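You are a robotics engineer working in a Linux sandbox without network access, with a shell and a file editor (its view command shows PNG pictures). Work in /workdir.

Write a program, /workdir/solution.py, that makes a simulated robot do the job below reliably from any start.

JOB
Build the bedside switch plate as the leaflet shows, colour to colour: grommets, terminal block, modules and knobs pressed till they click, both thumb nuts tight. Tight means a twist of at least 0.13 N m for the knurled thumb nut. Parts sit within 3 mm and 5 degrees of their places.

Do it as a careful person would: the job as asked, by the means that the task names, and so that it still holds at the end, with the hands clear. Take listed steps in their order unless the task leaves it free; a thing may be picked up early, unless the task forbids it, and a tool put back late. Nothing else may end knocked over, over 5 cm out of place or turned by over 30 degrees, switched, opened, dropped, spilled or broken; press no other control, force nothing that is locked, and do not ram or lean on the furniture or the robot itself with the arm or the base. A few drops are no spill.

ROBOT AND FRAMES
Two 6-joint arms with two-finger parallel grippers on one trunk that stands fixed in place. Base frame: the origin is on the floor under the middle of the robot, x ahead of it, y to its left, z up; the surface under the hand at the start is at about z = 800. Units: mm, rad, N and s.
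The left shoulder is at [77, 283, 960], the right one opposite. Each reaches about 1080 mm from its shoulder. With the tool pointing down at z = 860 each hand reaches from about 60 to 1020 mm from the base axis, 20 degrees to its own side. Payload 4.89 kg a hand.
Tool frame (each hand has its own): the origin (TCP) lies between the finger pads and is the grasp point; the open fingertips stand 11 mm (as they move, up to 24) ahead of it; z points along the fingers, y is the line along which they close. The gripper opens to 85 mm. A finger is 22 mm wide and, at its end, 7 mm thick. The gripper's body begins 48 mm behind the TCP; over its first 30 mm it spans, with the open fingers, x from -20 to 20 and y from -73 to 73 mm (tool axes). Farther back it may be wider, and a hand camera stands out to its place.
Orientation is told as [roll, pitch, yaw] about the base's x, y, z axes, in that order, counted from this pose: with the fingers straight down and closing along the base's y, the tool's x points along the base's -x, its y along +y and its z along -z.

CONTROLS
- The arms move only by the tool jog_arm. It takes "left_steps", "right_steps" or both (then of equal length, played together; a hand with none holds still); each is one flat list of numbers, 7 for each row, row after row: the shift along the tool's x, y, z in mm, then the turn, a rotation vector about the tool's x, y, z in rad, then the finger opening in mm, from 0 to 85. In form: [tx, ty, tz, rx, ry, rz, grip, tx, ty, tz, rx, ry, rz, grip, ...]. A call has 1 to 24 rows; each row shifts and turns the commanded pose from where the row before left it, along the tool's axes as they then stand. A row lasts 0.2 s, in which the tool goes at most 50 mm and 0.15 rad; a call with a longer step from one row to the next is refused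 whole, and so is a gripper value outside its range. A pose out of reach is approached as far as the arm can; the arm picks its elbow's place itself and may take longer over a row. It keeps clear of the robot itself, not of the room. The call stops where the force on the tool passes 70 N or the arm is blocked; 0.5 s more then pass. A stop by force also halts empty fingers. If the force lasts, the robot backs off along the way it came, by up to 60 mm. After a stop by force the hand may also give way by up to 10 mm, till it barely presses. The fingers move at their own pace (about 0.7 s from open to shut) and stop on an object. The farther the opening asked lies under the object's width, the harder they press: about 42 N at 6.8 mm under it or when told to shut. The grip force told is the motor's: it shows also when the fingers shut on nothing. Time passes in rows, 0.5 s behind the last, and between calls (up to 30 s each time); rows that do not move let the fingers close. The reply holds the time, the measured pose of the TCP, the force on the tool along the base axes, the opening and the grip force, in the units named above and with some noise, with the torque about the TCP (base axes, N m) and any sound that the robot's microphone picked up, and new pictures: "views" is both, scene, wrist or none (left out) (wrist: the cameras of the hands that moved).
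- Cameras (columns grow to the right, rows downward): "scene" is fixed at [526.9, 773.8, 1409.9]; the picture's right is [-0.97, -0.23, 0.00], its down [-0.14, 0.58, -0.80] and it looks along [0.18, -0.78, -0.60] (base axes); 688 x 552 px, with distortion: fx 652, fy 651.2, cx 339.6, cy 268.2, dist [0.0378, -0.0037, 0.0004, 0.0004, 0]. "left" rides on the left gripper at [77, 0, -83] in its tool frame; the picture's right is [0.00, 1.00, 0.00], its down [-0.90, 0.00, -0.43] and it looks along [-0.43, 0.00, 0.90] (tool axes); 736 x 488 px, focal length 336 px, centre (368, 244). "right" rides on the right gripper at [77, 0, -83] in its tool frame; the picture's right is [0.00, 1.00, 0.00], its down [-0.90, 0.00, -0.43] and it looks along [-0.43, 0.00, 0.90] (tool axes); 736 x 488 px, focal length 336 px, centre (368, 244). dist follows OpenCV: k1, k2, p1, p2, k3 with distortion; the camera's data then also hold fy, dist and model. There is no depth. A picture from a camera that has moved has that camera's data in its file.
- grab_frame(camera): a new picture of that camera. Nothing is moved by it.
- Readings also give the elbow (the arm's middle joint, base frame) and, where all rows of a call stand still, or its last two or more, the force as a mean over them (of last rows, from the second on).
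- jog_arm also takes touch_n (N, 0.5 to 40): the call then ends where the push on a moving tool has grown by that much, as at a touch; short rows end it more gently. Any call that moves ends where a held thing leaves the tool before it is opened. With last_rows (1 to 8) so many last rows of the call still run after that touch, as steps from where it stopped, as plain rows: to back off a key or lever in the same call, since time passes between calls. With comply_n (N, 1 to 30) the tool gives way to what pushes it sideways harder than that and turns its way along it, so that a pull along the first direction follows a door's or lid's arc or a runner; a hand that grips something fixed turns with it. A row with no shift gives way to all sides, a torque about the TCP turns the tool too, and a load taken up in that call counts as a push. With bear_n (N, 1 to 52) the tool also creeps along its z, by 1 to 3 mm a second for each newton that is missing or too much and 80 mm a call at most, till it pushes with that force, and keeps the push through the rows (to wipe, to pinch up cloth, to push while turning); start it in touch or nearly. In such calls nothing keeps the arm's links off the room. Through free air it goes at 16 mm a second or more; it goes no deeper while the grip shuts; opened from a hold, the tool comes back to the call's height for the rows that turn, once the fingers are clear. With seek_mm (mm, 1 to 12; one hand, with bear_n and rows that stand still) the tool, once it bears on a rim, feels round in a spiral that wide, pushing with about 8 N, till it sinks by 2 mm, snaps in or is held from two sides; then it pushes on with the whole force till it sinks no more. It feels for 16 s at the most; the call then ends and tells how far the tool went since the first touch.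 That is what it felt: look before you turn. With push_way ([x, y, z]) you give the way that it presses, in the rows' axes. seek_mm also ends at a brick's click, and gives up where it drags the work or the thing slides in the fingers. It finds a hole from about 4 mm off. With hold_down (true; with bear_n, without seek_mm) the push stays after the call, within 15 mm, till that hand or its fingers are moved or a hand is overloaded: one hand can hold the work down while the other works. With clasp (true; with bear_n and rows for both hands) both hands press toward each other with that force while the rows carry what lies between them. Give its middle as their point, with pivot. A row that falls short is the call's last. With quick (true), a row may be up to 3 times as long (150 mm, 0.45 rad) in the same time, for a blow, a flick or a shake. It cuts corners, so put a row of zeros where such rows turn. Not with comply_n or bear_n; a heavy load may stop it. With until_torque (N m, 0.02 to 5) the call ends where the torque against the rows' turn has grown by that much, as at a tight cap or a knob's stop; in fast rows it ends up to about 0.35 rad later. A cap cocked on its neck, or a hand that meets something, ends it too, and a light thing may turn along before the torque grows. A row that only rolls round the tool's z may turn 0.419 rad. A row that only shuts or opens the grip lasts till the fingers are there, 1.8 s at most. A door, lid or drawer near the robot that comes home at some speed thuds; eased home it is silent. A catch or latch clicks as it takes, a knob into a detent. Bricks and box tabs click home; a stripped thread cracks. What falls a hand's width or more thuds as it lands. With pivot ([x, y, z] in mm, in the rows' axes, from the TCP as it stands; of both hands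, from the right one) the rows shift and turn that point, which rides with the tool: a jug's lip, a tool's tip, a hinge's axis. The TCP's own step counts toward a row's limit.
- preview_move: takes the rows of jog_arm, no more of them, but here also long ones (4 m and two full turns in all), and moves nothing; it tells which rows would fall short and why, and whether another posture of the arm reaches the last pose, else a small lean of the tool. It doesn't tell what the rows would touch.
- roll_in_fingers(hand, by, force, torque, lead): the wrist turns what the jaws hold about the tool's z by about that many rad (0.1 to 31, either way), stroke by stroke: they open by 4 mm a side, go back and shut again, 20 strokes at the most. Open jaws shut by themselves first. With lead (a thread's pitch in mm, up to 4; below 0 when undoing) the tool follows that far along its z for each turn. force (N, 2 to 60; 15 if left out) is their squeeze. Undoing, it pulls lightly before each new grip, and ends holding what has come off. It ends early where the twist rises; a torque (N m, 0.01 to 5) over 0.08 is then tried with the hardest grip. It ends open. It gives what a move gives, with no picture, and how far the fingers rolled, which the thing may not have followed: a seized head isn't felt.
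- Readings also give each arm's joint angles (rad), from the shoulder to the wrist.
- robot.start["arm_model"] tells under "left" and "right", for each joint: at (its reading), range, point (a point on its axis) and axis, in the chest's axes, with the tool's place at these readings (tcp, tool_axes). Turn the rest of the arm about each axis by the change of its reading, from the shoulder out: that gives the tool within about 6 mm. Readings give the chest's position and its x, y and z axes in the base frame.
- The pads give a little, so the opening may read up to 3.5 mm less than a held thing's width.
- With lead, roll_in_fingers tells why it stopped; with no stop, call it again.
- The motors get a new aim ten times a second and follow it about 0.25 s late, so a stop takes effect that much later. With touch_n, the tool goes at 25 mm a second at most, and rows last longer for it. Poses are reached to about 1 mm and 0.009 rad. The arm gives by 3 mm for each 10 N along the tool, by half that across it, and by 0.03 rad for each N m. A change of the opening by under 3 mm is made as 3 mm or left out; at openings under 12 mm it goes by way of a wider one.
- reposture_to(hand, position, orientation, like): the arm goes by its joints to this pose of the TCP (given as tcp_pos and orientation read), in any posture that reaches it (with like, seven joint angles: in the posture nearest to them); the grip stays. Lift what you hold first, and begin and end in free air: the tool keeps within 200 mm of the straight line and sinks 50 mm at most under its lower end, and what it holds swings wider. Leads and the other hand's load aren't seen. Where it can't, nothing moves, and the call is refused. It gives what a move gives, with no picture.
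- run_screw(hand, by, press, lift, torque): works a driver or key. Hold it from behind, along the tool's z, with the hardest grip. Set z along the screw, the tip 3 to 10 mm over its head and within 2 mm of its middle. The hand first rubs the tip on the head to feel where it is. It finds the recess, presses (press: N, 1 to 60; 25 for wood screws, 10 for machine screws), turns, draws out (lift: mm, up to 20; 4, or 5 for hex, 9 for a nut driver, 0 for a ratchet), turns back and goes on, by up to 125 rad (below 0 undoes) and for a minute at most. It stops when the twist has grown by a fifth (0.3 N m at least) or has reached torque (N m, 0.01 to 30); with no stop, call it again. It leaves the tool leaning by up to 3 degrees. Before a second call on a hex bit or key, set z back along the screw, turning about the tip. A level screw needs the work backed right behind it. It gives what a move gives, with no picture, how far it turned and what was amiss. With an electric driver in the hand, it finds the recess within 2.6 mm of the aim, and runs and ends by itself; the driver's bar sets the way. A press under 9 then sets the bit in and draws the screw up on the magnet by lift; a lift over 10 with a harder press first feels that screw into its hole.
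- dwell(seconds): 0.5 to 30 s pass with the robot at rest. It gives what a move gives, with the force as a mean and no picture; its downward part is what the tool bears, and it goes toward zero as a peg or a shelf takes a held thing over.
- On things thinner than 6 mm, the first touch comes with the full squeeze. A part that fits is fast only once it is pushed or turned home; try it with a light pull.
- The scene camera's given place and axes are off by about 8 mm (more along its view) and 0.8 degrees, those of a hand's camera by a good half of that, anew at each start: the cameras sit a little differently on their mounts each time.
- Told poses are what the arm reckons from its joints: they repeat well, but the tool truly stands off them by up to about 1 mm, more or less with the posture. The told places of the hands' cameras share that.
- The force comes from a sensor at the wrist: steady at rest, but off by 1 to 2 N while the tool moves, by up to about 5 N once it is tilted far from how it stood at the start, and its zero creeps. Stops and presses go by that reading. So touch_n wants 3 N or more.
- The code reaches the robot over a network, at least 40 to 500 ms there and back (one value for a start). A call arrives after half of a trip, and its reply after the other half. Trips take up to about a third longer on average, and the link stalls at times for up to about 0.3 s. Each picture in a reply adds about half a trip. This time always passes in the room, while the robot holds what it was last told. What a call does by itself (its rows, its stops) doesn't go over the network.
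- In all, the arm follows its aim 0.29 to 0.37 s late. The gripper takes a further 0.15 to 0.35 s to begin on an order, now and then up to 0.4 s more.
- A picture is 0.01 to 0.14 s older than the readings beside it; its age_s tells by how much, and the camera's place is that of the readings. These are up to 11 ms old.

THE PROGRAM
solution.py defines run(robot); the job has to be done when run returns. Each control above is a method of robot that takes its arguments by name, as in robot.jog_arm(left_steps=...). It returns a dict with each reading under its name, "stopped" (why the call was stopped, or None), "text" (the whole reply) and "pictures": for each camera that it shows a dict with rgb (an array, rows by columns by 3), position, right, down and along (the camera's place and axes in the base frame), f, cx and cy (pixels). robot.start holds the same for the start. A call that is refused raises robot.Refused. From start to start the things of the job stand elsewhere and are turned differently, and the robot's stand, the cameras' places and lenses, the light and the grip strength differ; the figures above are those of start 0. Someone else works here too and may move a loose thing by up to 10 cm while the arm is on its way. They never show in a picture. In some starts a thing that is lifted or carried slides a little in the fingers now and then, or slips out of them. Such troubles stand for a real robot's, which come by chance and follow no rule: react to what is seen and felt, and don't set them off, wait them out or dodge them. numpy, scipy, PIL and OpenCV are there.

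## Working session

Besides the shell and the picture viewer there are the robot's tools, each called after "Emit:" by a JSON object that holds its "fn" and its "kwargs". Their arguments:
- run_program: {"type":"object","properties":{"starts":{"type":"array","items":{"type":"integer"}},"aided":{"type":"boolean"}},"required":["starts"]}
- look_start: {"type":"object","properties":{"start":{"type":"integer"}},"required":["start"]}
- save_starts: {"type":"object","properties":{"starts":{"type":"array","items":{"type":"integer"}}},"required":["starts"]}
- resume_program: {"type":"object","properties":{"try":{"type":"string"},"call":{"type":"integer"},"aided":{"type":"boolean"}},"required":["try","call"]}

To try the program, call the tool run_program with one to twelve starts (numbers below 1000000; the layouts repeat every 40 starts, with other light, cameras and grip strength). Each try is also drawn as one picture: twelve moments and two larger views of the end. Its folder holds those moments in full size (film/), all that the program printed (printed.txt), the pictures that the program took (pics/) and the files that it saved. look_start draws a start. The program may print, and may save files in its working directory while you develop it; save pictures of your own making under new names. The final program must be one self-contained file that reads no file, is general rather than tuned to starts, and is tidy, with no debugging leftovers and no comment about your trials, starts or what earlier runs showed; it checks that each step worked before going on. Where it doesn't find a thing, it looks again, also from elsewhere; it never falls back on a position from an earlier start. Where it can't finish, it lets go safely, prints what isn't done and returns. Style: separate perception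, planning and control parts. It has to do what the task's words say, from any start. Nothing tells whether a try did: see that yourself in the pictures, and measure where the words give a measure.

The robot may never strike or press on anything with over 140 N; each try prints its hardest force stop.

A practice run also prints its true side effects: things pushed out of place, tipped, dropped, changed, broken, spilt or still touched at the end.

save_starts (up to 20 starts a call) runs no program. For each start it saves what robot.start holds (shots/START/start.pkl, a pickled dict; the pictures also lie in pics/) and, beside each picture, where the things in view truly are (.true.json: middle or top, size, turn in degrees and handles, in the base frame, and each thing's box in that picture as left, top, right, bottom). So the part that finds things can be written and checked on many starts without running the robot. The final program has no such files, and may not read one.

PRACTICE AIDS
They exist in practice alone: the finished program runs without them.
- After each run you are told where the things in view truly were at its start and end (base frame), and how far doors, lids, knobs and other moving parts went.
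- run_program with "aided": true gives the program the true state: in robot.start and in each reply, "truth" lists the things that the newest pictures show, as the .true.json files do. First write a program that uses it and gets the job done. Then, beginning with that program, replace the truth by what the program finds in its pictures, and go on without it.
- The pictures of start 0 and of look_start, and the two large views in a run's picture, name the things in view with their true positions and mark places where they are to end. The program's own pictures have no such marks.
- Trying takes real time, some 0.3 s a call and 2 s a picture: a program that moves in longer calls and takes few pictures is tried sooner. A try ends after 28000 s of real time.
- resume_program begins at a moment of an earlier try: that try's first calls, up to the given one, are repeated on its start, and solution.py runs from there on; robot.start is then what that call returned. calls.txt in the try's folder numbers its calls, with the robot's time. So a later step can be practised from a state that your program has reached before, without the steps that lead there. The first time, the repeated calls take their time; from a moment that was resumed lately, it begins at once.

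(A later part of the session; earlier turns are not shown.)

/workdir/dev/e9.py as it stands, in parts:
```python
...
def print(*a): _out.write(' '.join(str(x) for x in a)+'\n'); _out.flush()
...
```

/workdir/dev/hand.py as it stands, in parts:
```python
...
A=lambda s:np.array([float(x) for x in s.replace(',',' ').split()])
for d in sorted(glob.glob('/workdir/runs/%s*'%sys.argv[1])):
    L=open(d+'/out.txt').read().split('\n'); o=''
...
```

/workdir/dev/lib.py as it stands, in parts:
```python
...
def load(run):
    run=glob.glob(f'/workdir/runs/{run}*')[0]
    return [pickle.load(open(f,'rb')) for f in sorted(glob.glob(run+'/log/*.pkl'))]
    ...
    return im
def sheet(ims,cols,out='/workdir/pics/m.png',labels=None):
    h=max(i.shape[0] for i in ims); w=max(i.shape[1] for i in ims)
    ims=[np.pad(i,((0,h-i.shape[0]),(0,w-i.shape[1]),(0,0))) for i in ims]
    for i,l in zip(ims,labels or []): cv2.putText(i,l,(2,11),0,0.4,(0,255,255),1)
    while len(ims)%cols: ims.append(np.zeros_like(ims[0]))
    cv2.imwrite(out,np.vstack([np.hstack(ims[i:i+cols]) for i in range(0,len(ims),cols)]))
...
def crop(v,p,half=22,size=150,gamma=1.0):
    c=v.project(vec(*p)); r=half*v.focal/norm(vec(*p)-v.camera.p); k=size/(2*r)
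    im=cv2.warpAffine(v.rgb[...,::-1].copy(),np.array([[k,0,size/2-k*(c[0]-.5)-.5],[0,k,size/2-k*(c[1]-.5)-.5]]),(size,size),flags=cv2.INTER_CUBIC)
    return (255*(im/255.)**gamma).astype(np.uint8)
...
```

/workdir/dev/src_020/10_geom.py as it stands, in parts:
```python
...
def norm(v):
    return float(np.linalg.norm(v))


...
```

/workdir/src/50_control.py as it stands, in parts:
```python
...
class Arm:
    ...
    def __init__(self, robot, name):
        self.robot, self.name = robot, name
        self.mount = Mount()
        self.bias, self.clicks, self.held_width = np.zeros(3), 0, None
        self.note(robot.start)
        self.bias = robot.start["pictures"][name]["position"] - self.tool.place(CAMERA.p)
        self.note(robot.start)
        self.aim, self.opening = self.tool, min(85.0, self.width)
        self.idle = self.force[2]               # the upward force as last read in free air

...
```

Emit:
{"fn": "run_program", "kwargs": {"starts": [42,43,45,47,50,52,60,63], "aided": true}}

```text
start 42: the program ran to its end; ended at 2200 s after 876 calls; force stops 0; side effects: none; picture: runs/024_start42/film.png
truly, at the start (base frame, mm): grey grid frame middle [680.0, 265.0, 816.0], turned -90.0 degrees; brass faceplate middle [775.0, 265.0, 824.0], turned -90.0 degrees; rubber cable grommet middle [610.0, 195.0, 820.0], turned -90.0 degrees; rubber cable grommet middle [610.0, 245.0, 820.0], turned -90.0 degrees; earth terminal block middle [628.0, 307.0, 819.0], turned -113.0 degrees; rocker switch module middle [702.0, -330.0, 820.0], turned -101.0 degrees; red dimmer module middle [837.0, -91.0, 824.0], turned 178.0 degrees; blue dimmer module middle [584.0, -85.0, 824.0], turned 140.0 degrees; charger module middle [732.0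, -114.0, 824.0], turned -13.0 degrees; knurled thumb nut middle [794.0, -302.0, 819.0], turned 150.0 degrees; red dimmer knob middle [678.0, -228.0, 820.0], turned -84.0 degrees; knurled thumb nut middle [594.0, -298.0, 819.0], turned -59.0 degrees; blue dimmer knob middle [637.0, -173.0, 820.0], turned 29.0 degrees; mounted steel back box middle [700.0, 40.0, 851.0], turned -90.0 degrees; switch kit board middle [710.0, 40.0, 810.0], turned -90.0 degrees; drill driver chuck middle [787.0, 460.0, 1007.0], turned to -0.0 degrees (shut 0.0, open 360.0)
truly, at the end (base frame, mm): brass faceplate middle [701.0, 41.0, 870.0], turned -90.0 degrees; rocker switch module middle [700.0, 83.0, 867.0], turned 91.0 degrees; red dimmer module middle [700.0, 55.0, 873.0], turned 90.0 degrees; blue dimmer module middle [700.0, 27.0, 873.0], turned 90.0 degrees; charger module middle [700.0, -1.0, 867.0], turned -90.0 degrees; knurled thumb nut middle [700.0, -28.0, 889.0], turned 53.0 degrees; red dimmer knob middle [700.0, 55.0, 892.0], turned 76.0 degrees; knurled thumb nut middle [701.0, 108.0, 889.0], turned -121.0 degrees; blue dimmer knob middle [700.0, 27.0, 892.0], turned -33.0 degrees; glue gun switch middle [700.0, -570.0, 949.0], turned to -8.0 degrees (shut -8.0, open 8.0); glue gun trigger middle [691.0, -555.0, 885.0], slid to -0.0 (shut 0.0, open 12.0); socket tester middle [650.0, -743.0, 940.0], turned 180.0 degrees; glue gun middle [686.0, -546.0, 873.0], turned -150.0 degrees; drill driver chuck middle [787.0, 460.0, 1007.0], turned to -0.0 degrees (shut 0.0, open 360.0)
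truly, parts that move: drill driver chuck turns from 0 (shut) to 360 (open) degrees: -0 at the start, -0 to -0 on the way, -0 at the end; glue gun switch turns from -8 (shut) to 8 (open) degrees: -8 at the start, -8 to -8 on the way, -8 at the end; drill driver direction switch slides from 0 (shut) to 8 (open) mm: 0 at the start, 0 to 0 on the way, 0 at the end; drill driver trigger slides from 0 (shut) to 8 (open) mm: -0 at the start, -0 to -0 on the way, -0 at the end; drill driver battery release button slides from 0 (shut) to 4 (open) mm: -0 at the start, -0 to -0 on the way, -0 at the end; arbor press ram slides from 0 (shut) to 40 (open) mm: -0 at the start, -0 to -0 on the way, -0 at the end; fluted dowel slides from 0 (shut) to 25 (open) mm: 0 at the start, 0 to 0 on the way, 0 at the end; laser level switch turns from -8 (shut) to 8 (open) degrees: -8 at the start, -8 to -8 on the way, -8 at the end
The switch plate is built.
t 2200 calls 877 3:the part slipped from the fingers; 3:the part slipped from the fingers; 3:the part slipped from the fingers; 4:injected; 5:injected; 7:injected; 11:injected

start 43: the program ran to its end; ended at 895 s after 455 calls; force stops 0; side effects: none; picture: runs/024_start43/film.png
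truly, at the start (base frame, mm): grey grid frame middle [730.0, 215.0, 816.0], turned -90.0 degrees; brass faceplate middle [828.0, 240.0, 824.0], turned 92.0 degrees; rubber cable grommet middle [656.0, 197.0, 820.0], turned -103.0 degrees; rubber cable grommet middle [668.0, 80.0, 820.0], turned -29.0 degrees; earth terminal block middle [660.0, 255.0, 819.0], turned -90.0 degrees; rocker switch module middle [872.0, -266.0, 824.0], turned -80.0 degrees; red dimmer module middle [849.0, 57.0, 824.0], turned -118.0 degrees; blue dimmer module middle [832.0, -320.0, 824.0], turned -100.0 degrees; charger module middle [852.0, -171.0, 824.0], turned 57.0 degrees; knurled thumb nut middle [754.0, -260.0, 819.0], turned 83.0 degrees; red dimmer knob middle [680.0, -235.0, 820.0], turned -110.0 degrees; knurled thumb nut middle [647.0, -312.0, 819.0], turned -107.0 degrees; blue dimmer knob middle [585.0, -245.0, 808.0], turned -23.0 degrees; drill driver chuck middle [837.0, 410.0, 1007.0], turned to -0.0 degrees (shut 0.0, open 360.0); mounted steel back box middle [750.0, -10.0, 851.0], turned -90.0 degrees; switch kit board middle [760.0, -10.0, 810.0], turned -90.0 degrees
truly, at the end (base frame, mm): grey grid frame middle [756.0, 3.0, 875.0], turned -94.0 degrees; brass faceplate middle [828.0, 240.0, 824.0], turned 92.0 degrees; rubber cable grommet middle [751.0, -50.0, 841.0], turned -49.0 degrees; rubber cable grommet middle [751.0, 30.0, 841.0], turned 47.0 degrees; earth terminal block middle [751.0, -10.0, 841.0], turned -90.0 degrees; rocker switch module middle [872.0, -266.0, 824.0], turned -80.0 degrees; red dimmer module middle [849.0, 57.0, 824.0], turned -118.0 degrees; blue dimmer module middle [832.0, -320.0, 824.0], turned -100.0 degrees;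 charger module middle [852.0, -171.0, 824.0], turned 57.0 degrees; knurled thumb nut middle [754.0, -260.0, 819.0], turned 83.0 degrees; red dimmer knob middle [680.0, -235.0, 820.0], turned -110.0 degrees; knurled thumb nut middle [647.0, -312.0, 819.0], turned -107.0 degrees; blue dimmer knob middle [585.0, -245.0, 808.0], turned -23.0 degrees; glue gun switch middle [750.0, -620.0, 949.0], turned to -8.0 degrees (shut -8.0, open 8.0)
truly, parts that move: drill driver chuck turns from 0 (shut) to 360 (open) degrees: -0 at the start, -0 to -0 on the way, -0 at the end; drill driver trigger slides from 0 (shut) to 8 (open) mm: -0 at the start, -0 to -0 on the way, -0 at the end; glue gun switch turns from -8 (shut) to 8 (open) degrees: -8 at the start, -8 to -8 on the way, -8 at the end; drill driver direction switch slides from 0 (shut) to 8 (open) mm: 0 at the start, 0 to 0 on the way, 0 at the end; arbor press ram slides from 0 (shut) to 40 (open) mm: -0 at the start, -0 to -0 on the way, -0 at the end; fluted dowel slides from 0 (shut) to 25 (open) mm: 0 at the start, 0 to 0 on the way, 0 at the end; drill driver battery release button slides from 0 (shut) to 4 (open) mm: -0 at the start, -0 to -0 on the way, -0 at the end; glue gun trigger slides from 0 (shut) to 12 (open) mm: -0 at the start, -0 to -0 on the way, -0 at the end
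Not done: grid frame, rocker switch, red dimmer, blue dimmer, charger, faceplate, thumb nut, thumb nut, red knob, blue knob
t 895 calls 456 2:injected; 3:the part is no longer where it was; 3:injected

start 45: the program ran to its end; ended at 1569 s after 885 calls; force stops 0; side effects: none; picture: runs/024_start45/film.png
truly, at the start (base frame, mm): grey grid frame middle [730.0, 215.0, 816.0], turned -90.0 degrees; brass faceplate middle [823.0, 197.0, 824.0], turned 67.0 degrees; rubber cable grommet middle [666.0, -38.0, 820.0], turned 164.0 degrees; rubber cable grommet middle [655.0, 143.0, 820.0], turned 97.0 degrees; earth terminal block middle [660.0, 255.0, 819.0], turned -90.0 degrees; rocker switch module middle [813.0, -382.0, 819.0], turned -103.0 degrees; red dimmer module middle [851.0, -7.0, 824.0], turned 76.0 degrees; blue dimmer module middle [877.0, -223.0, 824.0], turned -158.0 degrees; charger module middle [871.0, -72.0, 824.0], turned -138.0 degrees; knurled thumb nut middle [807.0, -307.0, 819.0], turned -15.0 degrees; red dimmer knob middle [588.0, -289.0, 808.0], turned -133.0 degrees; knurled thumb nut middle [713.0, -304.0, 819.0], turned -125.0 degrees; blue dimmer knob middle [706.0, -356.0, 820.0], turned 36.0 degrees; drill driver chuck middle [837.0, 410.0, 1007.0], turned to -0.0 degrees (shut 0.0, open 360.0); drill driver trigger middle [932.0, 410.0, 959.0], slid to -0.0 (shut 0.0, open 8.0); mounted steel back box middle [750.0, -10.0, 851.0], turned -90.0 degrees
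truly, at the end (base frame, mm): grey grid frame middle [752.0, -9.0, 862.0], turned -90.0 degrees; brass faceplate middle [758.0, 14.0, 882.0], turned 86.0 degrees; earth terminal block middle [751.0, -10.0, 841.0], turned -90.0 degrees; rocker switch module middle [752.0, 33.0, 867.0], turned 91.0 degrees; red dimmer module middle [752.0, 5.0, 873.0], turned 90.0 degrees; blue dimmer module middle [745.0, -23.0, 880.0], turned -90.0 degrees; charger module middle [752.0, -51.0, 867.0], turned 90.0 degrees; knurled thumb nut middle [807.0, -307.0, 819.0], turned -15.0 degrees; red dimmer knob middle [588.0, -289.0, 808.0], turned -133.0 degrees; knurled thumb nut middle [713.0, -304.0, 819.0], turned -125.0 degrees; blue dimmer knob middle [706.0, -356.0, 820.0], turned 36.0 degrees; glue gun switch middle [750.0, -620.0, 949.0], turned to -8.0 degrees (shut -8.0, open 8.0)
truly, parts that move: drill driver chuck turns from 0 (shut) to 360 (open) degrees: -0 at the start, -0 to -0 on the way, -0 at the end; drill driver trigger slides from 0 (shut) to 8 (open) mm: -0 at the start, -0 to -0 on the way, -0 at the end; glue gun switch turns from -8 (shut) to 8 (open) degrees: -8 at the start, -8 to -8 on the way, -8 at the end; drill driver direction switch slides from 0 (shut) to 8 (open) mm: 0 at the start, 0 to 0 on the way, 0 at the end; drill driver battery release button slides from 0 (shut) to 4 (open) mm: -0 at the start, -0 to -0 on the way, -0 at the end; arbor press ram slides from 0 (shut) to 40 (open) mm: -0 at the start, -0 to -0 on the way, -0 at the end; fluted dowel slides from 0 (shut) to 25 (open) mm: 0 at the start, 0 to 0 on the way, 0 at the end; laser level switch turns from -8 (shut) to 8 (open) degrees: -8 at the start, -8 to -8 on the way, -8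 at the end
Not done: faceplate, thumb nut, thumb nut, red knob, blue knob
t 1569 calls 886 2:injected; 2:a finger came down on something; 3:injected; 4:injected; 6:injected; 8:injected

start 47: the program ran to its end; ended at 1332 s after 783 calls; force stops 0; side effects: none; picture: runs/024_start47/film.png
truly, at the start (base frame, mm): grey grid frame middle [787.0, 186.0, 816.0], turned 99.0 degrees; brass faceplate middle [875.0, 215.0, 824.0], turned -90.0 degrees; rubber cable grommet middle [723.0, -77.0, 820.0], turned 95.0 degrees; rubber cable grommet middle [701.0, 135.0, 820.0], turned 177.0 degrees; earth terminal block middle [710.0, 255.0, 819.0], turned -90.0 degrees; rocker switch module middle [824.0, -367.0, 824.0], turned -164.0 degrees; red dimmer module middle [922.0, -147.0, 824.0], turned 42.0 degrees; blue dimmer module middle [936.0, -281.0, 824.0], turned 157.0 degrees; charger module middle [901.0, -9.0, 824.0], turned 94.0 degrees; knurled thumb nut middle [903.0, -230.0, 819.0], turned 93.0 degrees; red dimmer knob middle [718.0, -339.0, 820.0], turned 21.0 degrees; knurled thumb nut middle [745.0, -217.0, 819.0], turned 154.0 degrees; blue dimmer knob middle [671.0, -203.0, 820.0], turned -30.0 degrees; drill driver chuck middle [887.0, 410.0, 1007.0], turned to -0.0 degrees (shut 0.0, open 360.0); glue gun switch middle [800.0, -620.0, 949.0], turned to -8.0 degrees (shut -8.0, open 8.0); arbor press ram middle [1025.0, -330.0, 990.0], slid to -0.0 (shut 0.0, open 40.0)
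truly, at the end (base frame, mm): grey grid frame middle [800.0, -10.0, 862.0], turned -90.0 degrees; brass faceplate middle [822.0, 28.0, 880.0], turned -88.0 degrees; earth terminal block middle [800.0, -9.0, 841.0], turned -90.0 degrees; rocker switch module middle [800.0, 32.0, 867.0], turned 89.0 degrees; red dimmer module middle [800.0, 4.0, 873.0], turned 90.0 degrees; blue dimmer module middle [800.0, -24.0, 873.0], turned 90.0 degrees; charger module middle [800.0, -52.0, 867.0], turned 90.0 degrees; knurled thumb nut middle [903.0, -230.0, 819.0], turned 93.0 degrees; red dimmer knob middle [718.0, -339.0, 820.0], turned 21.0 degrees; knurled thumb nut middle [745.0, -217.0, 819.0], turned 154.0 degrees; blue dimmer knob middle [671.0, -203.0, 820.0], turned -30.0 degrees
truly, parts that move: drill driver chuck turns from 0 (shut) to 360 (open) degrees: -0 at the start, -0 to -0 on the way, -0 at the end; glue gun switch turns from -8 (shut) to 8 (open) degrees: -8 at the start, -8 to -8 on the way, -8 at the end; arbor press ram slides from 0 (shut) to 40 (open) mm: -0 at the start, -0 to -0 on the way, -0 at the end; drill driver trigger slides from 0 (shut) to 8 (open) mm: -0 at the start, -0 to -0 on the way, -0 at the end; drill driver direction switch slides from 0 (shut) to 8 (open) mm: 0 at the start, 0 to 0 on the way, 0 at the end; fluted dowel slides from 0 (shut) to 25 (open) mm: 0 at the start, 0 to 0 on the way, 0 at the end; glue gun trigger slides from 0 (shut) to 12 (open) mm: -0 at the start, -0 to -0 on the way, -0 at the end; drill driver battery release button slides from 0 (shut) to 4 (open) mm: -0 at the start, -0 to -0 on the way, -0 at the end
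Not done: faceplate, thumb nut, thumb nut, red knob, blue knob
t 1332 calls 784 1:injected; 3:injected; 4:injected; 6:injected; 7:injected; 8:injected

start 50: the program ran to its end; ended at 835 s after 383 calls; force stops 0; side effects: none; picture: runs/024_start50/film.png
truly, at the start (base frame, mm): grey grid frame middle [780.0, 365.0, 816.0], turned -90.0 degrees; brass faceplate middle [875.0, 365.0, 824.0], turned -90.0 degrees; rubber cable grommet middle [729.0, 275.0, 820.0], turned -100.0 degrees; rubber cable grommet middle [717.0, 101.0, 820.0], turned 56.0 degrees; earth terminal block middle [710.0, 405.0, 819.0], turned -90.0 degrees; rocker switch module middle [904.0, -88.0, 824.0], turned -172.0 degrees; red dimmer module middle [893.0, 73.0, 824.0], turned -108.0 degrees; blue dimmer module middle [816.0, -204.0, 824.0], turned -140.0 degrees; charger module middle [904.0, 2.0, 824.0], turned -62.0 degrees; knurled thumb nut middle [709.0, 59.0, 819.0], turned -74.0 degrees; red dimmer knob middle [787.0, -128.0, 820.0], turned -130.0 degrees; knurled thumb nut middle [729.0, -178.0, 819.0], turned -62.0 degrees; blue dimmer knob middle [712.0, -61.0, 820.0], turned 76.0 degrees; mounted steel back box middle [800.0, 140.0, 851.0], turned -90.0 degrees; drill driver chuck middle [887.0, 560.0, 1007.0], turned to -0.0 degrees (shut 0.0, open 360.0); switch kit board middle [810.0, 140.0, 810.0], turned -90.0 degrees
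truly, at the end (base frame, mm): grey grid frame middle [780.0, 365.0, 816.0], turned -90.0 degrees; brass faceplate middle [879.0, 368.0, 824.0], turned -89.0 degrees; rubber cable grommet middle [798.0, 142.0, 843.0], turned 176.0 degrees; rubber cable grommet middle [801.0, 181.0, 841.0], turned -30.0 degrees; earth terminal block middle [710.0, 405.0, 819.0], turned -90.0 degrees; rocker switch module middle [904.0, -88.0, 824.0], turned -172.0 degrees; red dimmer module middle [893.0, 73.0, 824.0], turned -108.0 degrees; blue dimmer module middle [816.0, -204.0, 824.0], turned -140.0 degrees; charger module middle [904.0, 2.0, 824.0], turned -62.0 degrees; knurled thumb nut middle [709.0, 59.0, 819.0], turned -74.0 degrees; red dimmer knob middle [787.0, -128.0, 820.0], turned -130.0 degrees; knurled thumb nut middle [729.0, -178.0, 819.0], turned -62.0 degrees; blue dimmer knob middle [712.0, -61.0, 820.0], turned 76.0 degrees; socket tester middle [750.0, -643.0, 940.0], turned -180.0 degrees
truly, parts that move: drill driver chuck turns from 0 (shut) to 360 (open) degrees: -0 at the start, -0 to -0 on the way, -0 at the end; drill driver trigger slides from 0 (shut) to 8 (open) mm: -0 at the start, -0 to -0 on the way, -0 at the end; drill driver battery release button slides from 0 (shut) to 4 (open) mm: -0 at the start, -0 to -0 on the way, -0 at the end; arbor press ram slides from 0 (shut) to 40 (open) mm: -0 at the start, -0 to -0 on the way, -0 at the end; fluted dowel slides from 0 (shut) to 25 (open) mm: 0 at the start, 0 to 0 on the way, 0 at the end; glue gun trigger slides from 0 (shut) to 12 (open) mm: -0 at the start, -0 to -0 on the way, -0 at the end; laser level switch turns from -8 (shut) to 8 (open) degrees: -8 at the start, -8 to -8 on the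 way, -8 at the end; drill driver direction switch slides from 0 (shut) to 8 (open) mm: 0 at the start, 0 to 0 on the way, 0 at the end
Not done: grommet, terminal block, grid frame, rocker switch, red dimmer, blue dimmer, charger, faceplate, thumb nut, thumb nut, red knob, blue knob
t 834 calls 384 1:injected; 1:a finger came down on something; 1:a finger came down on something; 1:a finger came down on something; 1:a finger came down on something; 1:a finger came down on something; 1:a finger came down on something; 1:a finger came down on something; 1:a finger came down on something; 1:a finger came down on something; 1:a finger came down on something; 1:a finger came down on something

start 52: the program ran to its end; ended at 1506 s after 824 calls; force stops 0; side effects: none; picture: runs/024_start52/film.png
truly, at the start (base frame, mm): grey grid frame middle [780.0, 315.0, 816.0], turned -90.0 degrees; brass faceplate middle [875.0, 315.0, 824.0], turned -90.0 degrees; rubber cable grommet middle [714.0, 178.0, 820.0], turned 129.0 degrees; rubber cable grommet middle [702.0, 81.0, 820.0], turned 178.0 degrees; earth terminal block middle [710.0, 355.0, 819.0], turned -90.0 degrees; rocker switch module middle [880.0, -263.0, 824.0], turned -9.0 degrees; red dimmer module middle [899.0, 37.0, 824.0], turned 15.0 degrees; blue dimmer module middle [831.0, -158.0, 824.0], turned 32.0 degrees; charger module middle [829.0, -67.0, 824.0], turned -109.0 degrees; knurled thumb nut middle [748.0, -72.0, 819.0], turned 119.0 degrees; red dimmer knob middle [656.0, -184.0, 808.0], turned -67.0 degrees; knurled thumb nut middle [688.0, -230.0, 819.0], turned 44.0 degrees; blue dimmer knob middle [714.0, -139.0, 820.0], turned 68.0 degrees; drill driver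 chuck middle [887.0, 510.0, 1007.0], turned to -0.0 degrees (shut 0.0, open 360.0); mounted steel back box middle [800.0, 90.0, 851.0], turned -90.0 degrees; drill driver trigger middle [982.0, 510.0, 959.0], slid to -0.0 (shut 0.0, open 8.0)
truly, at the end (base frame, mm): grey grid frame middle [801.0, 91.0, 862.0], turned -90.0 degrees; brass faceplate middle [822.0, 128.0, 880.0], turned -88.0 degrees; rocker switch module middle [801.0, 133.0, 867.0], turned -90.0 degrees; red dimmer module middle [801.0, 105.0, 873.0], turned 89.0 degrees; blue dimmer module middle [801.0, 77.0, 873.0], turned 90.0 degrees; charger module middle [801.0, 49.0, 867.0], turned -91.0 degrees; knurled thumb nut middle [748.0, -72.0, 819.0], turned 119.0 degrees; red dimmer knob middle [656.0, -184.0, 808.0], turned -67.0 degrees; knurled thumb nut middle [688.0, -230.0, 819.0], turned 44.0 degrees; blue dimmer knob middle [714.0, -139.0, 820.0], turned 68.0 degrees
truly, parts that move: drill driver chuck turns from 0 (shut) to 360 (open) degrees: -0 at the start, -0 to -0 on the way, -0 at the end; drill driver trigger slides from 0 (shut) to 8 (open) mm: -0 at the start, -0 to -0 on the way, -0 at the end; drill driver battery release button slides from 0 (shut) to 4 (open) mm: -0 at the start, -0 to -0 on the way, -0 at the end; arbor press ram slides from 0 (shut) to 40 (open) mm: -0 at the start, -0 to -0 on the way, -0 at the end; fluted dowel slides from 0 (shut) to 25 (open) mm: 0 at the start, 0 to 0 on the way, 0 at the end; glue gun trigger slides from 0 (shut) to 12 (open) mm: -0 at the start, -0 to -0 on the way, -0 at the end; drill driver direction switch slides from 0 (shut) to 8 (open) mm: 0 at the start, 0 to 0 on the way, 0 at the end; arbor press lever turns from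 0 (shut) to 100 (open) degrees: -0 at the start, -0 to -0 on the way, -0 at the end
Not done: faceplate, thumb nut, thumb nut, red knob, blue knob
t 1506 calls 825 4:injected; 4:the part slipped from the fingers; 5:injected; 6:injected; 8:injected

start 60: the program ran to its end; ended at 796 s after 409 calls; force stops 0; side effects: none; picture: runs/024_start60/film.png
truly, at the start (base frame, mm): grey grid frame middle [780.0, 265.0, 816.0], turned -90.0 degrees; brass faceplate middle [875.0, 265.0, 824.0], turned -90.0 degrees; rubber cable grommet middle [710.0, 195.0, 820.0], turned -90.0 degrees; rubber cable grommet middle [709.0, 259.0, 820.0], turned 139.0 degrees; earth terminal block middle [710.0, 305.0, 819.0], turned -90.0 degrees; rocker switch module middle [876.0, -332.0, 818.0], turned -86.0 degrees; red dimmer module middle [897.0, 16.0, 824.0], turned 163.0 degrees; blue dimmer module middle [847.0, -171.0, 824.0], turned 83.0 degrees; charger module middle [802.0, -123.0, 824.0], turned 94.0 degrees; knurled thumb nut middle [941.0, -212.0, 819.0], turned -61.0 degrees; red dimmer knob middle [707.0, -298.0, 820.0], turned 175.0 degrees; knurled thumb nut middle [748.0, -171.0, 819.0], turned 95.0 degrees; blue dimmer knob middle [774.0, -296.0, 820.0], turned 142.0 degrees; drill driver chuck middle [887.0, 460.0, 1007.0], turned to -0.0 degrees (shut 0.0, open 360.0); mounted steel back box middle [800.0, 40.0, 851.0], turned -90.0 degrees; switch kit board middle [810.0, 40.0, 810.0], turned -90.0 degrees
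truly, at the end (base frame, mm): grey grid frame middle [780.0, 265.0, 816.0], turned -90.0 degrees; brass faceplate middle [875.0, 265.0, 824.0], turned -90.0 degrees; rubber cable grommet middle [801.0, 1.0, 841.0], turned -104.0 degrees; rubber cable grommet middle [801.0, 81.0, 841.0], turned 57.0 degrees; earth terminal block middle [800.0, 20.0, 843.0], turned 1.0 degrees; rocker switch module middle [876.0, -332.0, 818.0], turned -86.0 degrees; red dimmer module middle [897.0, 16.0, 824.0], turned 163.0 degrees; blue dimmer module middle [847.0, -171.0, 824.0], turned 83.0 degrees; charger module middle [802.0, -123.0, 824.0], turned 94.0 degrees; knurled thumb nut middle [941.0, -212.0, 819.0], turned -61.0 degrees; red dimmer knob middle [707.0, -298.0, 820.0], turned 175.0 degrees; knurled thumb nut middle [748.0, -171.0, 819.0], turned 95.0 degrees; blue dimmer knob middle [774.0, -296.0, 820.0], turned 142.0 degrees
truly, parts that move: drill driver chuck turns from 0 (shut) to 360 (open) degrees: -0 at the start, -0 to -0 on the way, -0 at the end; drill driver battery release button slides from 0 (shut) to 4 (open) mm: -0 at the start, -0 to -0 on the way, -0 at the end; drill driver trigger slides from 0 (shut) to 8 (open) mm: -0 at the start, -0 to -0 on the way, -0 at the end; arbor press ram slides from 0 (shut) to 40 (open) mm: -0 at the start, -0 to -0 on the way, -0 at the end; fluted dowel slides from 0 (shut) to 25 (open) mm: 0 at the start, 0 to 0 on the way, 0 at the end; glue gun switch turns from -8 (shut) to 8 (open) degrees: -8 at the start, -8 to -8 on the way, -8 at the end; glue gun trigger slides from 0 (shut) to 12 (open) mm: -0 at the start, -0 to -0 on the way, -0 at the end
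Not done: terminal block, grid frame, rocker switch, red dimmer, blue dimmer, charger, faceplate, thumb nut, thumb nut, red knob, blue knob
t 796 calls 410 0:the part is no longer where it was; 0:injected; 2:injected

start 63: the program ran to its end; ended at 1742 s after 842 calls; force stops 0; side effects: none; picture: runs/024_start63/film.png
truly, at the start (base frame, mm): grey grid frame middle [730.0, 265.0, 816.0], turned -90.0 degrees; brass faceplate middle [825.0, 265.0, 824.0], turned -90.0 degrees; rubber cable grommet middle [660.0, 115.0, 820.0], turned 117.0 degrees; rubber cable grommet middle [652.0, 159.0, 820.0], turned 14.0 degrees; earth terminal block middle [651.0, 273.0, 819.0], turned -111.0 degrees; rocker switch module middle [823.0, -305.0, 824.0], turned 168.0 degrees; red dimmer module middle [842.0, -120.0, 824.0], turned 152.0 degrees; blue dimmer module middle [777.0, -306.0, 824.0], turned -144.0 degrees; charger module middle [845.0, -5.0, 824.0], turned 115.0 degrees; knurled thumb nut middle [764.0, -208.0, 819.0], turned 115.0 degrees; red dimmer knob middle [717.0, -348.0, 811.0], turned -7.0 degrees; knurled thumb nut middle [664.0, -225.0, 819.0], turned 3.0 degrees; blue dimmer knob middle [623.0, -136.0, 820.0], turned -84.0 degrees; drill driver chuck middle [837.0, 460.0, 1007.0], turned to -0.0 degrees (shut 0.0, open 360.0); mounted steel back box middle [750.0, 40.0, 851.0], turned -90.0 degrees; switch kit board middle [760.0, 40.0, 810.0], turned -90.0 degrees
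truly, at the end (base frame, mm): brass faceplate middle [751.0, 40.0, 870.0], turned -90.0 degrees; rocker switch module middle [750.0, 82.0, 867.0], turned 89.0 degrees; red dimmer module middle [750.0, 54.0, 873.0], turned 89.0 degrees; blue dimmer module middle [750.0, 26.0, 873.0], turned 90.0 degrees; charger module middle [750.0, -2.0, 867.0], turned 90.0 degrees; knurled thumb nut middle [751.0, 108.0, 889.0], turned -179.0 degrees; red dimmer knob middle [750.0, 54.0, 892.0], turned -154.0 degrees; knurled thumb nut middle [750.0, -28.0, 889.0], turned -59.0 degrees; blue dimmer knob middle [750.0, 26.0, 892.0], turned 44.0 degrees; glue gun switch middle [750.0, -570.0, 949.0], turned to -8.0 degrees (shut -8.0, open 8.0); glue gun trigger middle [741.0, -555.0, 885.0], slid to -0.0 (shut 0.0, open 12.0)
truly, parts that move: drill driver chuck turns from 0 (shut) to 360 (open) degrees: -0 at the start, -0 to -0 on the way, -0 at the end; glue gun switch turns from -8 (shut) to 8 (open) degrees: -8 at the start, -8 to -8 on the way, -8 at the end; glue gun trigger slides from 0 (shut) to 12 (open) mm: -0 at the start, -0 to -0 on the way, -0 at the end; drill driver battery release button slides from 0 (shut) to 4 (open) mm: -0 at the start, -0 to -0 on the way, -0 at the end; laser level switch turns from -8 (shut) to 8 (open) degrees: -8 at the start, -8 to -8 on the way, -8 at the end; arbor press ram slides from 0 (shut) to 40 (open) mm: -0 at the start, -0 to -0 on the way, -0 at the end; fluted dowel slides from 0 (shut) to 25 (open) mm: 0 at the start, 0 to 0 on the way, 0 at the end
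The switch plate is built.
t 1742 calls 843 2:injected; 8:injected; 11:injected; 12:injected
```

```bash
cd /workdir; grep -hE "slipped" runs/024_start*/out.txt | cut -c1-100;  awk '/FIT_PART grid/,/STEP grid/' runs/024_start42/out.txt | grep -E "PICK_UP|slipped|left the|touch_n': 12|inspect =>|HEARD" | cut -c1-190; echo; grep -B3 "slipped" runs/024_start52/out.txt | cut -c1-200
```

```text
 349.3 #147   TROUBLE in insert : the part slipped from the fingers
 396.9 #167   TROUBLE in insert : the part slipped from the fingers
 448.3 #188   TROUBLE in insert : the part slipped from the fingers
 537.7 #268   TROUBLE in insert : the part slipped from the fingers
 326.4 #138     inspect => grid frame     [680. 265. 816.] sc 1.31 e 0.77 f 0.80 tilt   0 (  0) d [ 0.3 -0.3  0.5]  
 326.4 #138   PICK_UP Carry(left grid frame lean 0 w 46/62 -> [701.  38. 859.] lean 0 final grip [ 0.   0.  23.2])
 347.7 #146     . L 2 {'touch_n': 12} [679.8, 264.8, 843.3] w 45.9   
 349.3 #147     . L 2  [679.6, 264.7, 888.5] w 35.7   | stopped in row 2 (left hand): the held thing left the tool; the commanded pose is now the measured one
 349.3 #147   TROUBLE in insert : the part slipped from the fingers
 377.2 #159     inspect => grid frame     [682. 265. 816.] sc 1.34 e 0.80 f 0.81 tilt   0 (  0) d [-0.1 -0.1  0.1]  
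 377.2 #159   PICK_UP Carry(left grid frame lean 0 w 46/62 -> [701.  38. 859.] lean 0 final grip [ 0.  -0.  23.7])
 395.2 #166     . L 2 {'touch_n': 12} [681.9, 265.1, 843.2] w 45.9   
 396.9 #167     . L 2  [681.0, 264.7, 887.9] w 35.7   | stopped in row 2 (left hand): the held thing left the tool; the commanded pose is now the measured one
 396.9 #167   TROUBLE in insert : the part slipped from the fingers
 425.1 #179     inspect => grid frame     [682. 265. 817.] sc 1.30 e 0.76 f 0.80 tilt   0 (  0) d [ 0.1 -0.1  0.7]  
 425.1 #179   PICK_UP Carry(left grid frame lean 0 w 46/62 -> [701.  38. 859.] lean 0 final grip [ 0.  -0.  23.2])
 443.0 #186     . L 2 {'touch_n': 12} [681.7, 265.0, 843.5] w 45.9   
 448.3 #188     . L 12  [700.6, 37.8, 927.9] w 35.7   | stopped in row 12 (left hand): the held thing left the tool; the commanded pose is now the measured one
 448.3 #188   TROUBLE in insert : the part slipped from the fingers
 523.9 #223     inspect => grid frame     [770.  35. 828.] sc 1.03 e 0.67 f 0.58 tilt  29 ( 29) d [-0.2 -0.6  0.9]  
 567.4 #242     inspect => grid frame     [786.  38. 817.] sc 1.21 e 0.77 f 0.57 tilt   0 (  0) d [0.1 0.  0.9]  
 567.4 #242   PICK_UP Carry(left grid frame lean 0 w 7/23 -> [701.  39. 859.] lean 0 final grip [ 0.   0.  26.1])
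 582.7 #249     . L 2 {'touch_n': 12} [786.5, 37.6, 846.0] w 6.8   

 534.9 #266   INSERT Carry(left rocker switch lean 8 w 34/50 -> [800. 133. 851.] lean 7 final grip [ 0.  -3.  41.1])
 536.0 #267     . L 2  [753.1, -204.7, 904.1] w 34.0   
 537.7 #268     . L 17  [767.4, -102.8, 926.6] w 25.9   | stopped in row 6 (left hand): the held thing left the tool; the commanded pose is now the measured one
 537.7 #268   TROUBLE in insert : the part slipped from the fingers
```

```bash
cd /workdir && cat > dev/pic.py <<'E'
import pickle,cv2,numpy as np,sys,glob,os
# pic.py run n1 n2 ... : next picture at or after each call number; crop option c=x0,y0,x1,y1
ims=[]; d=None; crop=None
for a in sys.argv[1:]:
    if a.startswith('c='): crop=list(map(int,a[2:].split(','))); continue
    if '_' in a: d='/workdir/runs/'+a; continue
    n=int(a)
    while True:
        name,k,q=pickle.load(open('%s/log/%04d.pkl'%(d,n),'rb'))
        if q['pictures']: break
        n+=1
    im=cv2.imdecode(list(q['pictures'].values())[0]['rgb'],1)[...,::-1].copy()
    if crop: im=cv2.resize(im[crop[1]:crop[3],crop[0]:crop[2]],(600,int(600*(crop[3]-crop[1])/(crop[2]-crop[0]))),interpolation=cv2.INTER_CUBIC)
    cv2.putText(im,'%s #%d'%(d[-7:],n),(5,18),0,0.6,(0,255,255),2); ims.append(im)
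c=3 if crop else 2
while len(ims)%c: ims.append(ims[0]*0)
cv2.imwrite('/workdir/pics/m.png',np.vstack([np.hstack(ims[i:i+c]) for i in range(0,len(ims),c)]))
E
for s in 43 45 47 52 50 60; do n=$(grep "INJECTED" runs/024_start$s/out.txt | tail -1 | sed -E 's/.*#([0-9]+).*/\1/'); echo $s $n; a="$a 024_start$s $n"; done; python3 dev/pic.py c=168,60,568,400 $a
```

```text
43 179
45 656
47 571
52 603
50 105
60 184
```

View /workdir/pics/m.png

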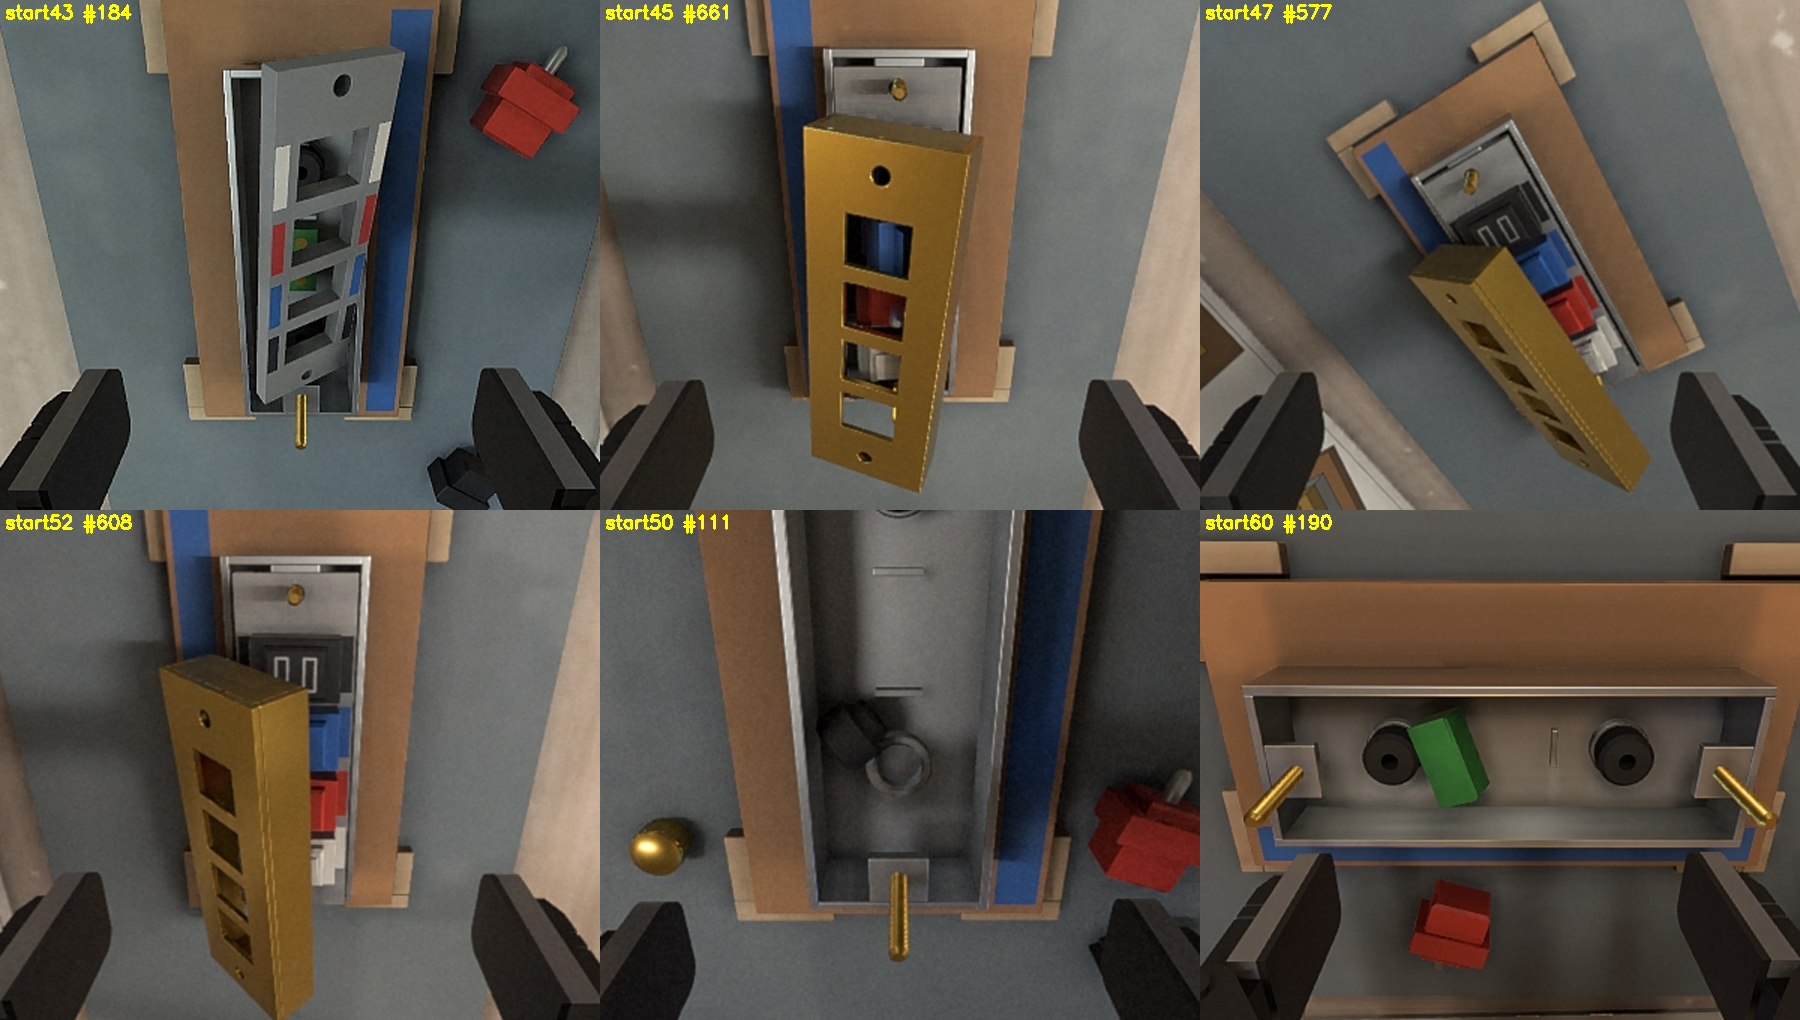

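```bash
cd /workdir && python3 - <<'E'
import re,glob,numpy as np
for d in sorted(glob.glob('runs/02[0234]_start*')):
    out=[]; cur=None
    for l in open(d+'/out.txt'):
        if ' INSERT ' in l:
            m=re.search(r'Carry\((\w+) (.*?) lean.*grip \[(.*?)\]',l); cur=(m.group(2),np.array(m.group(3).split(),float)); last=None
        elif 'grip P[' in l and cur:
            last=np.array(re.search(r'grip P\[(.*?)\]',l).group(1).split(),float)
        elif cur and ('ENTER' in l):
            dz=np.linalg.norm(last)-np.linalg.norm(cur[1]); cur0=cur[0]; cur=None
            if dz>1.3: out.append('%s %.1f'%(cur0,dz))
        elif 'slipped' in l: out.append('SLIP '+(cur[0] if cur else '?'))
    print(d[5:],out)
E
python3 - <<'E'
import pickle
for n in range(145,151):
    name,k,q=pickle.load(open('/workdir/runs/024_start42/log/%04d.pkl'%n,'rb'))
    print(n,name,[round(x,1) for x in k.get('left_steps',[])][-7:],q['left_gripper_width'],q['left_grasp_force'],q.get('heard'),q['time'])
E
```

```text
020_start1 ['grommet 2.7']
020_start14 ['grommet 2.2', 'rocker switch 4.4', 'red dimmer 5.1', 'blue dimmer 5.4', 'charger 4.0']
020_start5 []
020_start6 ['charger 3.5']
020_start8 ['SLIP grommet']
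020_start9 ['charger 3.1']
022_start0 []
022_start15 []
022_start21 []
022_start24 []
022_start29 []
022_start31 []
022_start36 []
022_start4 []
023_start40 []
023_start51 []
023_start57 []
023_start61 []
023_start62 ['SLIP grid frame', 'SLIP ?']
023_start64 []
023_start69 []
023_start71 []
023_start76 []
023_start77 ['red dimmer 4.0']
024_start42 ['SLIP grid frame', 'SLIP grid frame', 'SLIP grid frame']
024_start43 []
024_start45 []
024_start47 []
024_start50 []
024_start52 ['SLIP rocker switch']
024_start60 []
024_start63 []
145 jog_arm [0.0, 0.0, 0.0, 0.0, 0.0, 0.0, 38.0] 45.9 32.8 None 346.2
146 jog_arm [0.0, 0.0, -4.0, -0.0, -0.0, 0.0, 38.0] 45.9 32.7 None 347.7
147 jog_arm [0.0, 0.0, -22.1, 0.0, 0.0, -0.0, 38.0] 35.7 0.0 None 349.3
148 jog_arm [0.0, 0.0, 0.0, 0.0, 0.0, 0.0, 50.0] 50.3 0.2 None 350.6
149 jog_arm [0.0, -0.1, -12.4, 0.0, 0.0, 0.0, 50.0] 50.3 0.0 None 352.1
150 jog_arm [6.8, 0.0, -17.5, -0.0, -0.0, 0.0, 85.0] 85.3 0.1 None 354.2
```

```bash
cd /workdir && cat dev/ins.py | head -30; python3 - <<'E'
import re,glob,numpy as np
for d in sorted(glob.glob('runs/02[0234]_start*')):
    out=[]; cur=None
    for l in open(d+'/out.txt'):
        if ' INSERT ' in l:
            m=re.search(r'Carry\((\w+) (.*?) lean.*-> \[(.*?)\] lean (\d+).*grip \[(.*?)\]',l); cur=(m.group(2),np.array(m.group(5).split(),float),np.array(m.group(3).split(),float))
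        elif cur and 'snap' in l and 'bear_n' in l:
            z=float(re.search(r'\[([-\d.]+), ([-\d.]+), ([-\d.]+)\]',l).group(3))
            out.append(round(z-cur[2][2]-cur[1][2])); cur=None
        elif 'insert =>' in l or 'TROUBLE' in l: cur=None
    print(d[5:],out)
E
```

```text
import sys,glob,re,numpy as np
A=lambda s:np.array([float(x) for x in s.replace(',',' ').split()])
for run in sys.argv[1:]:
  for d in sorted(glob.glob(f'/workdir/runs/{run}*')):
    L=open(d+'/out.txt').read().split('\n')
    for i,l in enumerate(L):
        m=re.search(r'#(\d+)\s+ENTER Carry\((\w+) ([a-z ]+) lean (\d+).*?lean (\d+).*\) P\[([^]]*)\]',l)
        if not m: continue
        goal=A(m[6]); j=i
        while 'LINE_UP' not in L[j]: j-=1
        j+=1
        part=A(re.search(r'P\[([^]]*)\]',L[j])[1]); 
        while not re.search(r' \. [LR] ',L[j]): j-=1
        t0=A(re.search(r'\[([-\d., ]+)\] w',L[j])[1]); o='%s #%s %-9s l%s'%(d[14:].replace('_start','s'),m[1],m[3][:9],m[5])
        for q in L[i+1:]:
            if 'LET_GO' in q or 'enter => False' in q or 'TROUBLE' in q: o+=' => '+q.split()[-1]; break
            mm=re.search(r' \. [LR] \d+ (\{.*?\})? ?\[([-\d., ]+)\] w',q)
            if mm:
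                e=A(mm[2])-t0+part-goal; k=mm[1] or ''
                if k: o+=' | %s %.1f %.1f h%.1f%s'%('seek' if 'seek' in k else 'b'+k[11:-1] if 'bear' in k else 'feel' if 'touch' in k else 'move',*e,' SNAP' if 'snap' in q else '')
        print(o)
020_start1 [-3, 0, 0, 0, 0, 0, 0, 0, -1]
020_start14 [-1, 1, 2, -1, 0, -1, -6, -5]
020_start5 [-3, -1, -2, -1, -1, -1, 1, -5, -6]
020_start6 [-3, -3, 3, 1, 2, -2, -1, -6, -5]
020_start8 [-2, 2, 0, 0, 0, 1, -6, -6]
020_start9 [-3, -2, -1, -2, -2, -2, -1, -6, -7]
022_start0 [0, 0, 1, -1]
022_start15 [-3, -2, -1, -1, -1, -2, -2, -6, -5]
022_start21 [-3, -3, -3, 0]
022_start24 [-3, -2, 0]
022_start29 [-3, -2, -2, 1]
022_start31 [-3, -3, -5, 0]
022_start36 [-2, -2, -2, 1]
022_start4 [-2, -3, -1, 0, 0, -1, 0, -6, -4]
023_start40 [-1, -3, -1, 0, 0, -1, 1, -4, -4]
023_start51 [-3, -3, -2, -1, 0, -1, -2, -6, -6]
023_start57 [-2, -3, -1, -1, -3, -2, -3, -6, -6]
023_start61 [-2, -3, -8, 0, 0, -1, -1, -6, -7]
023_start62 [1, -3, -1]
023_start64 [0, 0, -2, 0, 0, 0, 0, -5, -5]
023_start69 [-1, -1, -3, 1, -1, -1, -1, -5, -5]
023_start71 [-3, -3, -2, 0, 0, -1, 0, -6, -5]
023_start76 [-1, -2, -1, -1, -2, -2, -2, -7, -6]
023_start77 [0, -2, 1, 0, 4, -1, -1, -2, -3]
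024_start42 [-2, -3, -2, 0, -1, 0, 0, -7, -7]
024_start43 [0, 1]
024_start45 [0, 1, 0, 0, 0]
024_start47 [-3, -2, -1, -3, -2]
024_start50 [-3]
024_start52 [-3, -3, -2, 0, -1, -1, -2]
024_start60 [0, -3]
024_start63 [-3, -4, 0, -1, -1, 0, -6, -6]
```

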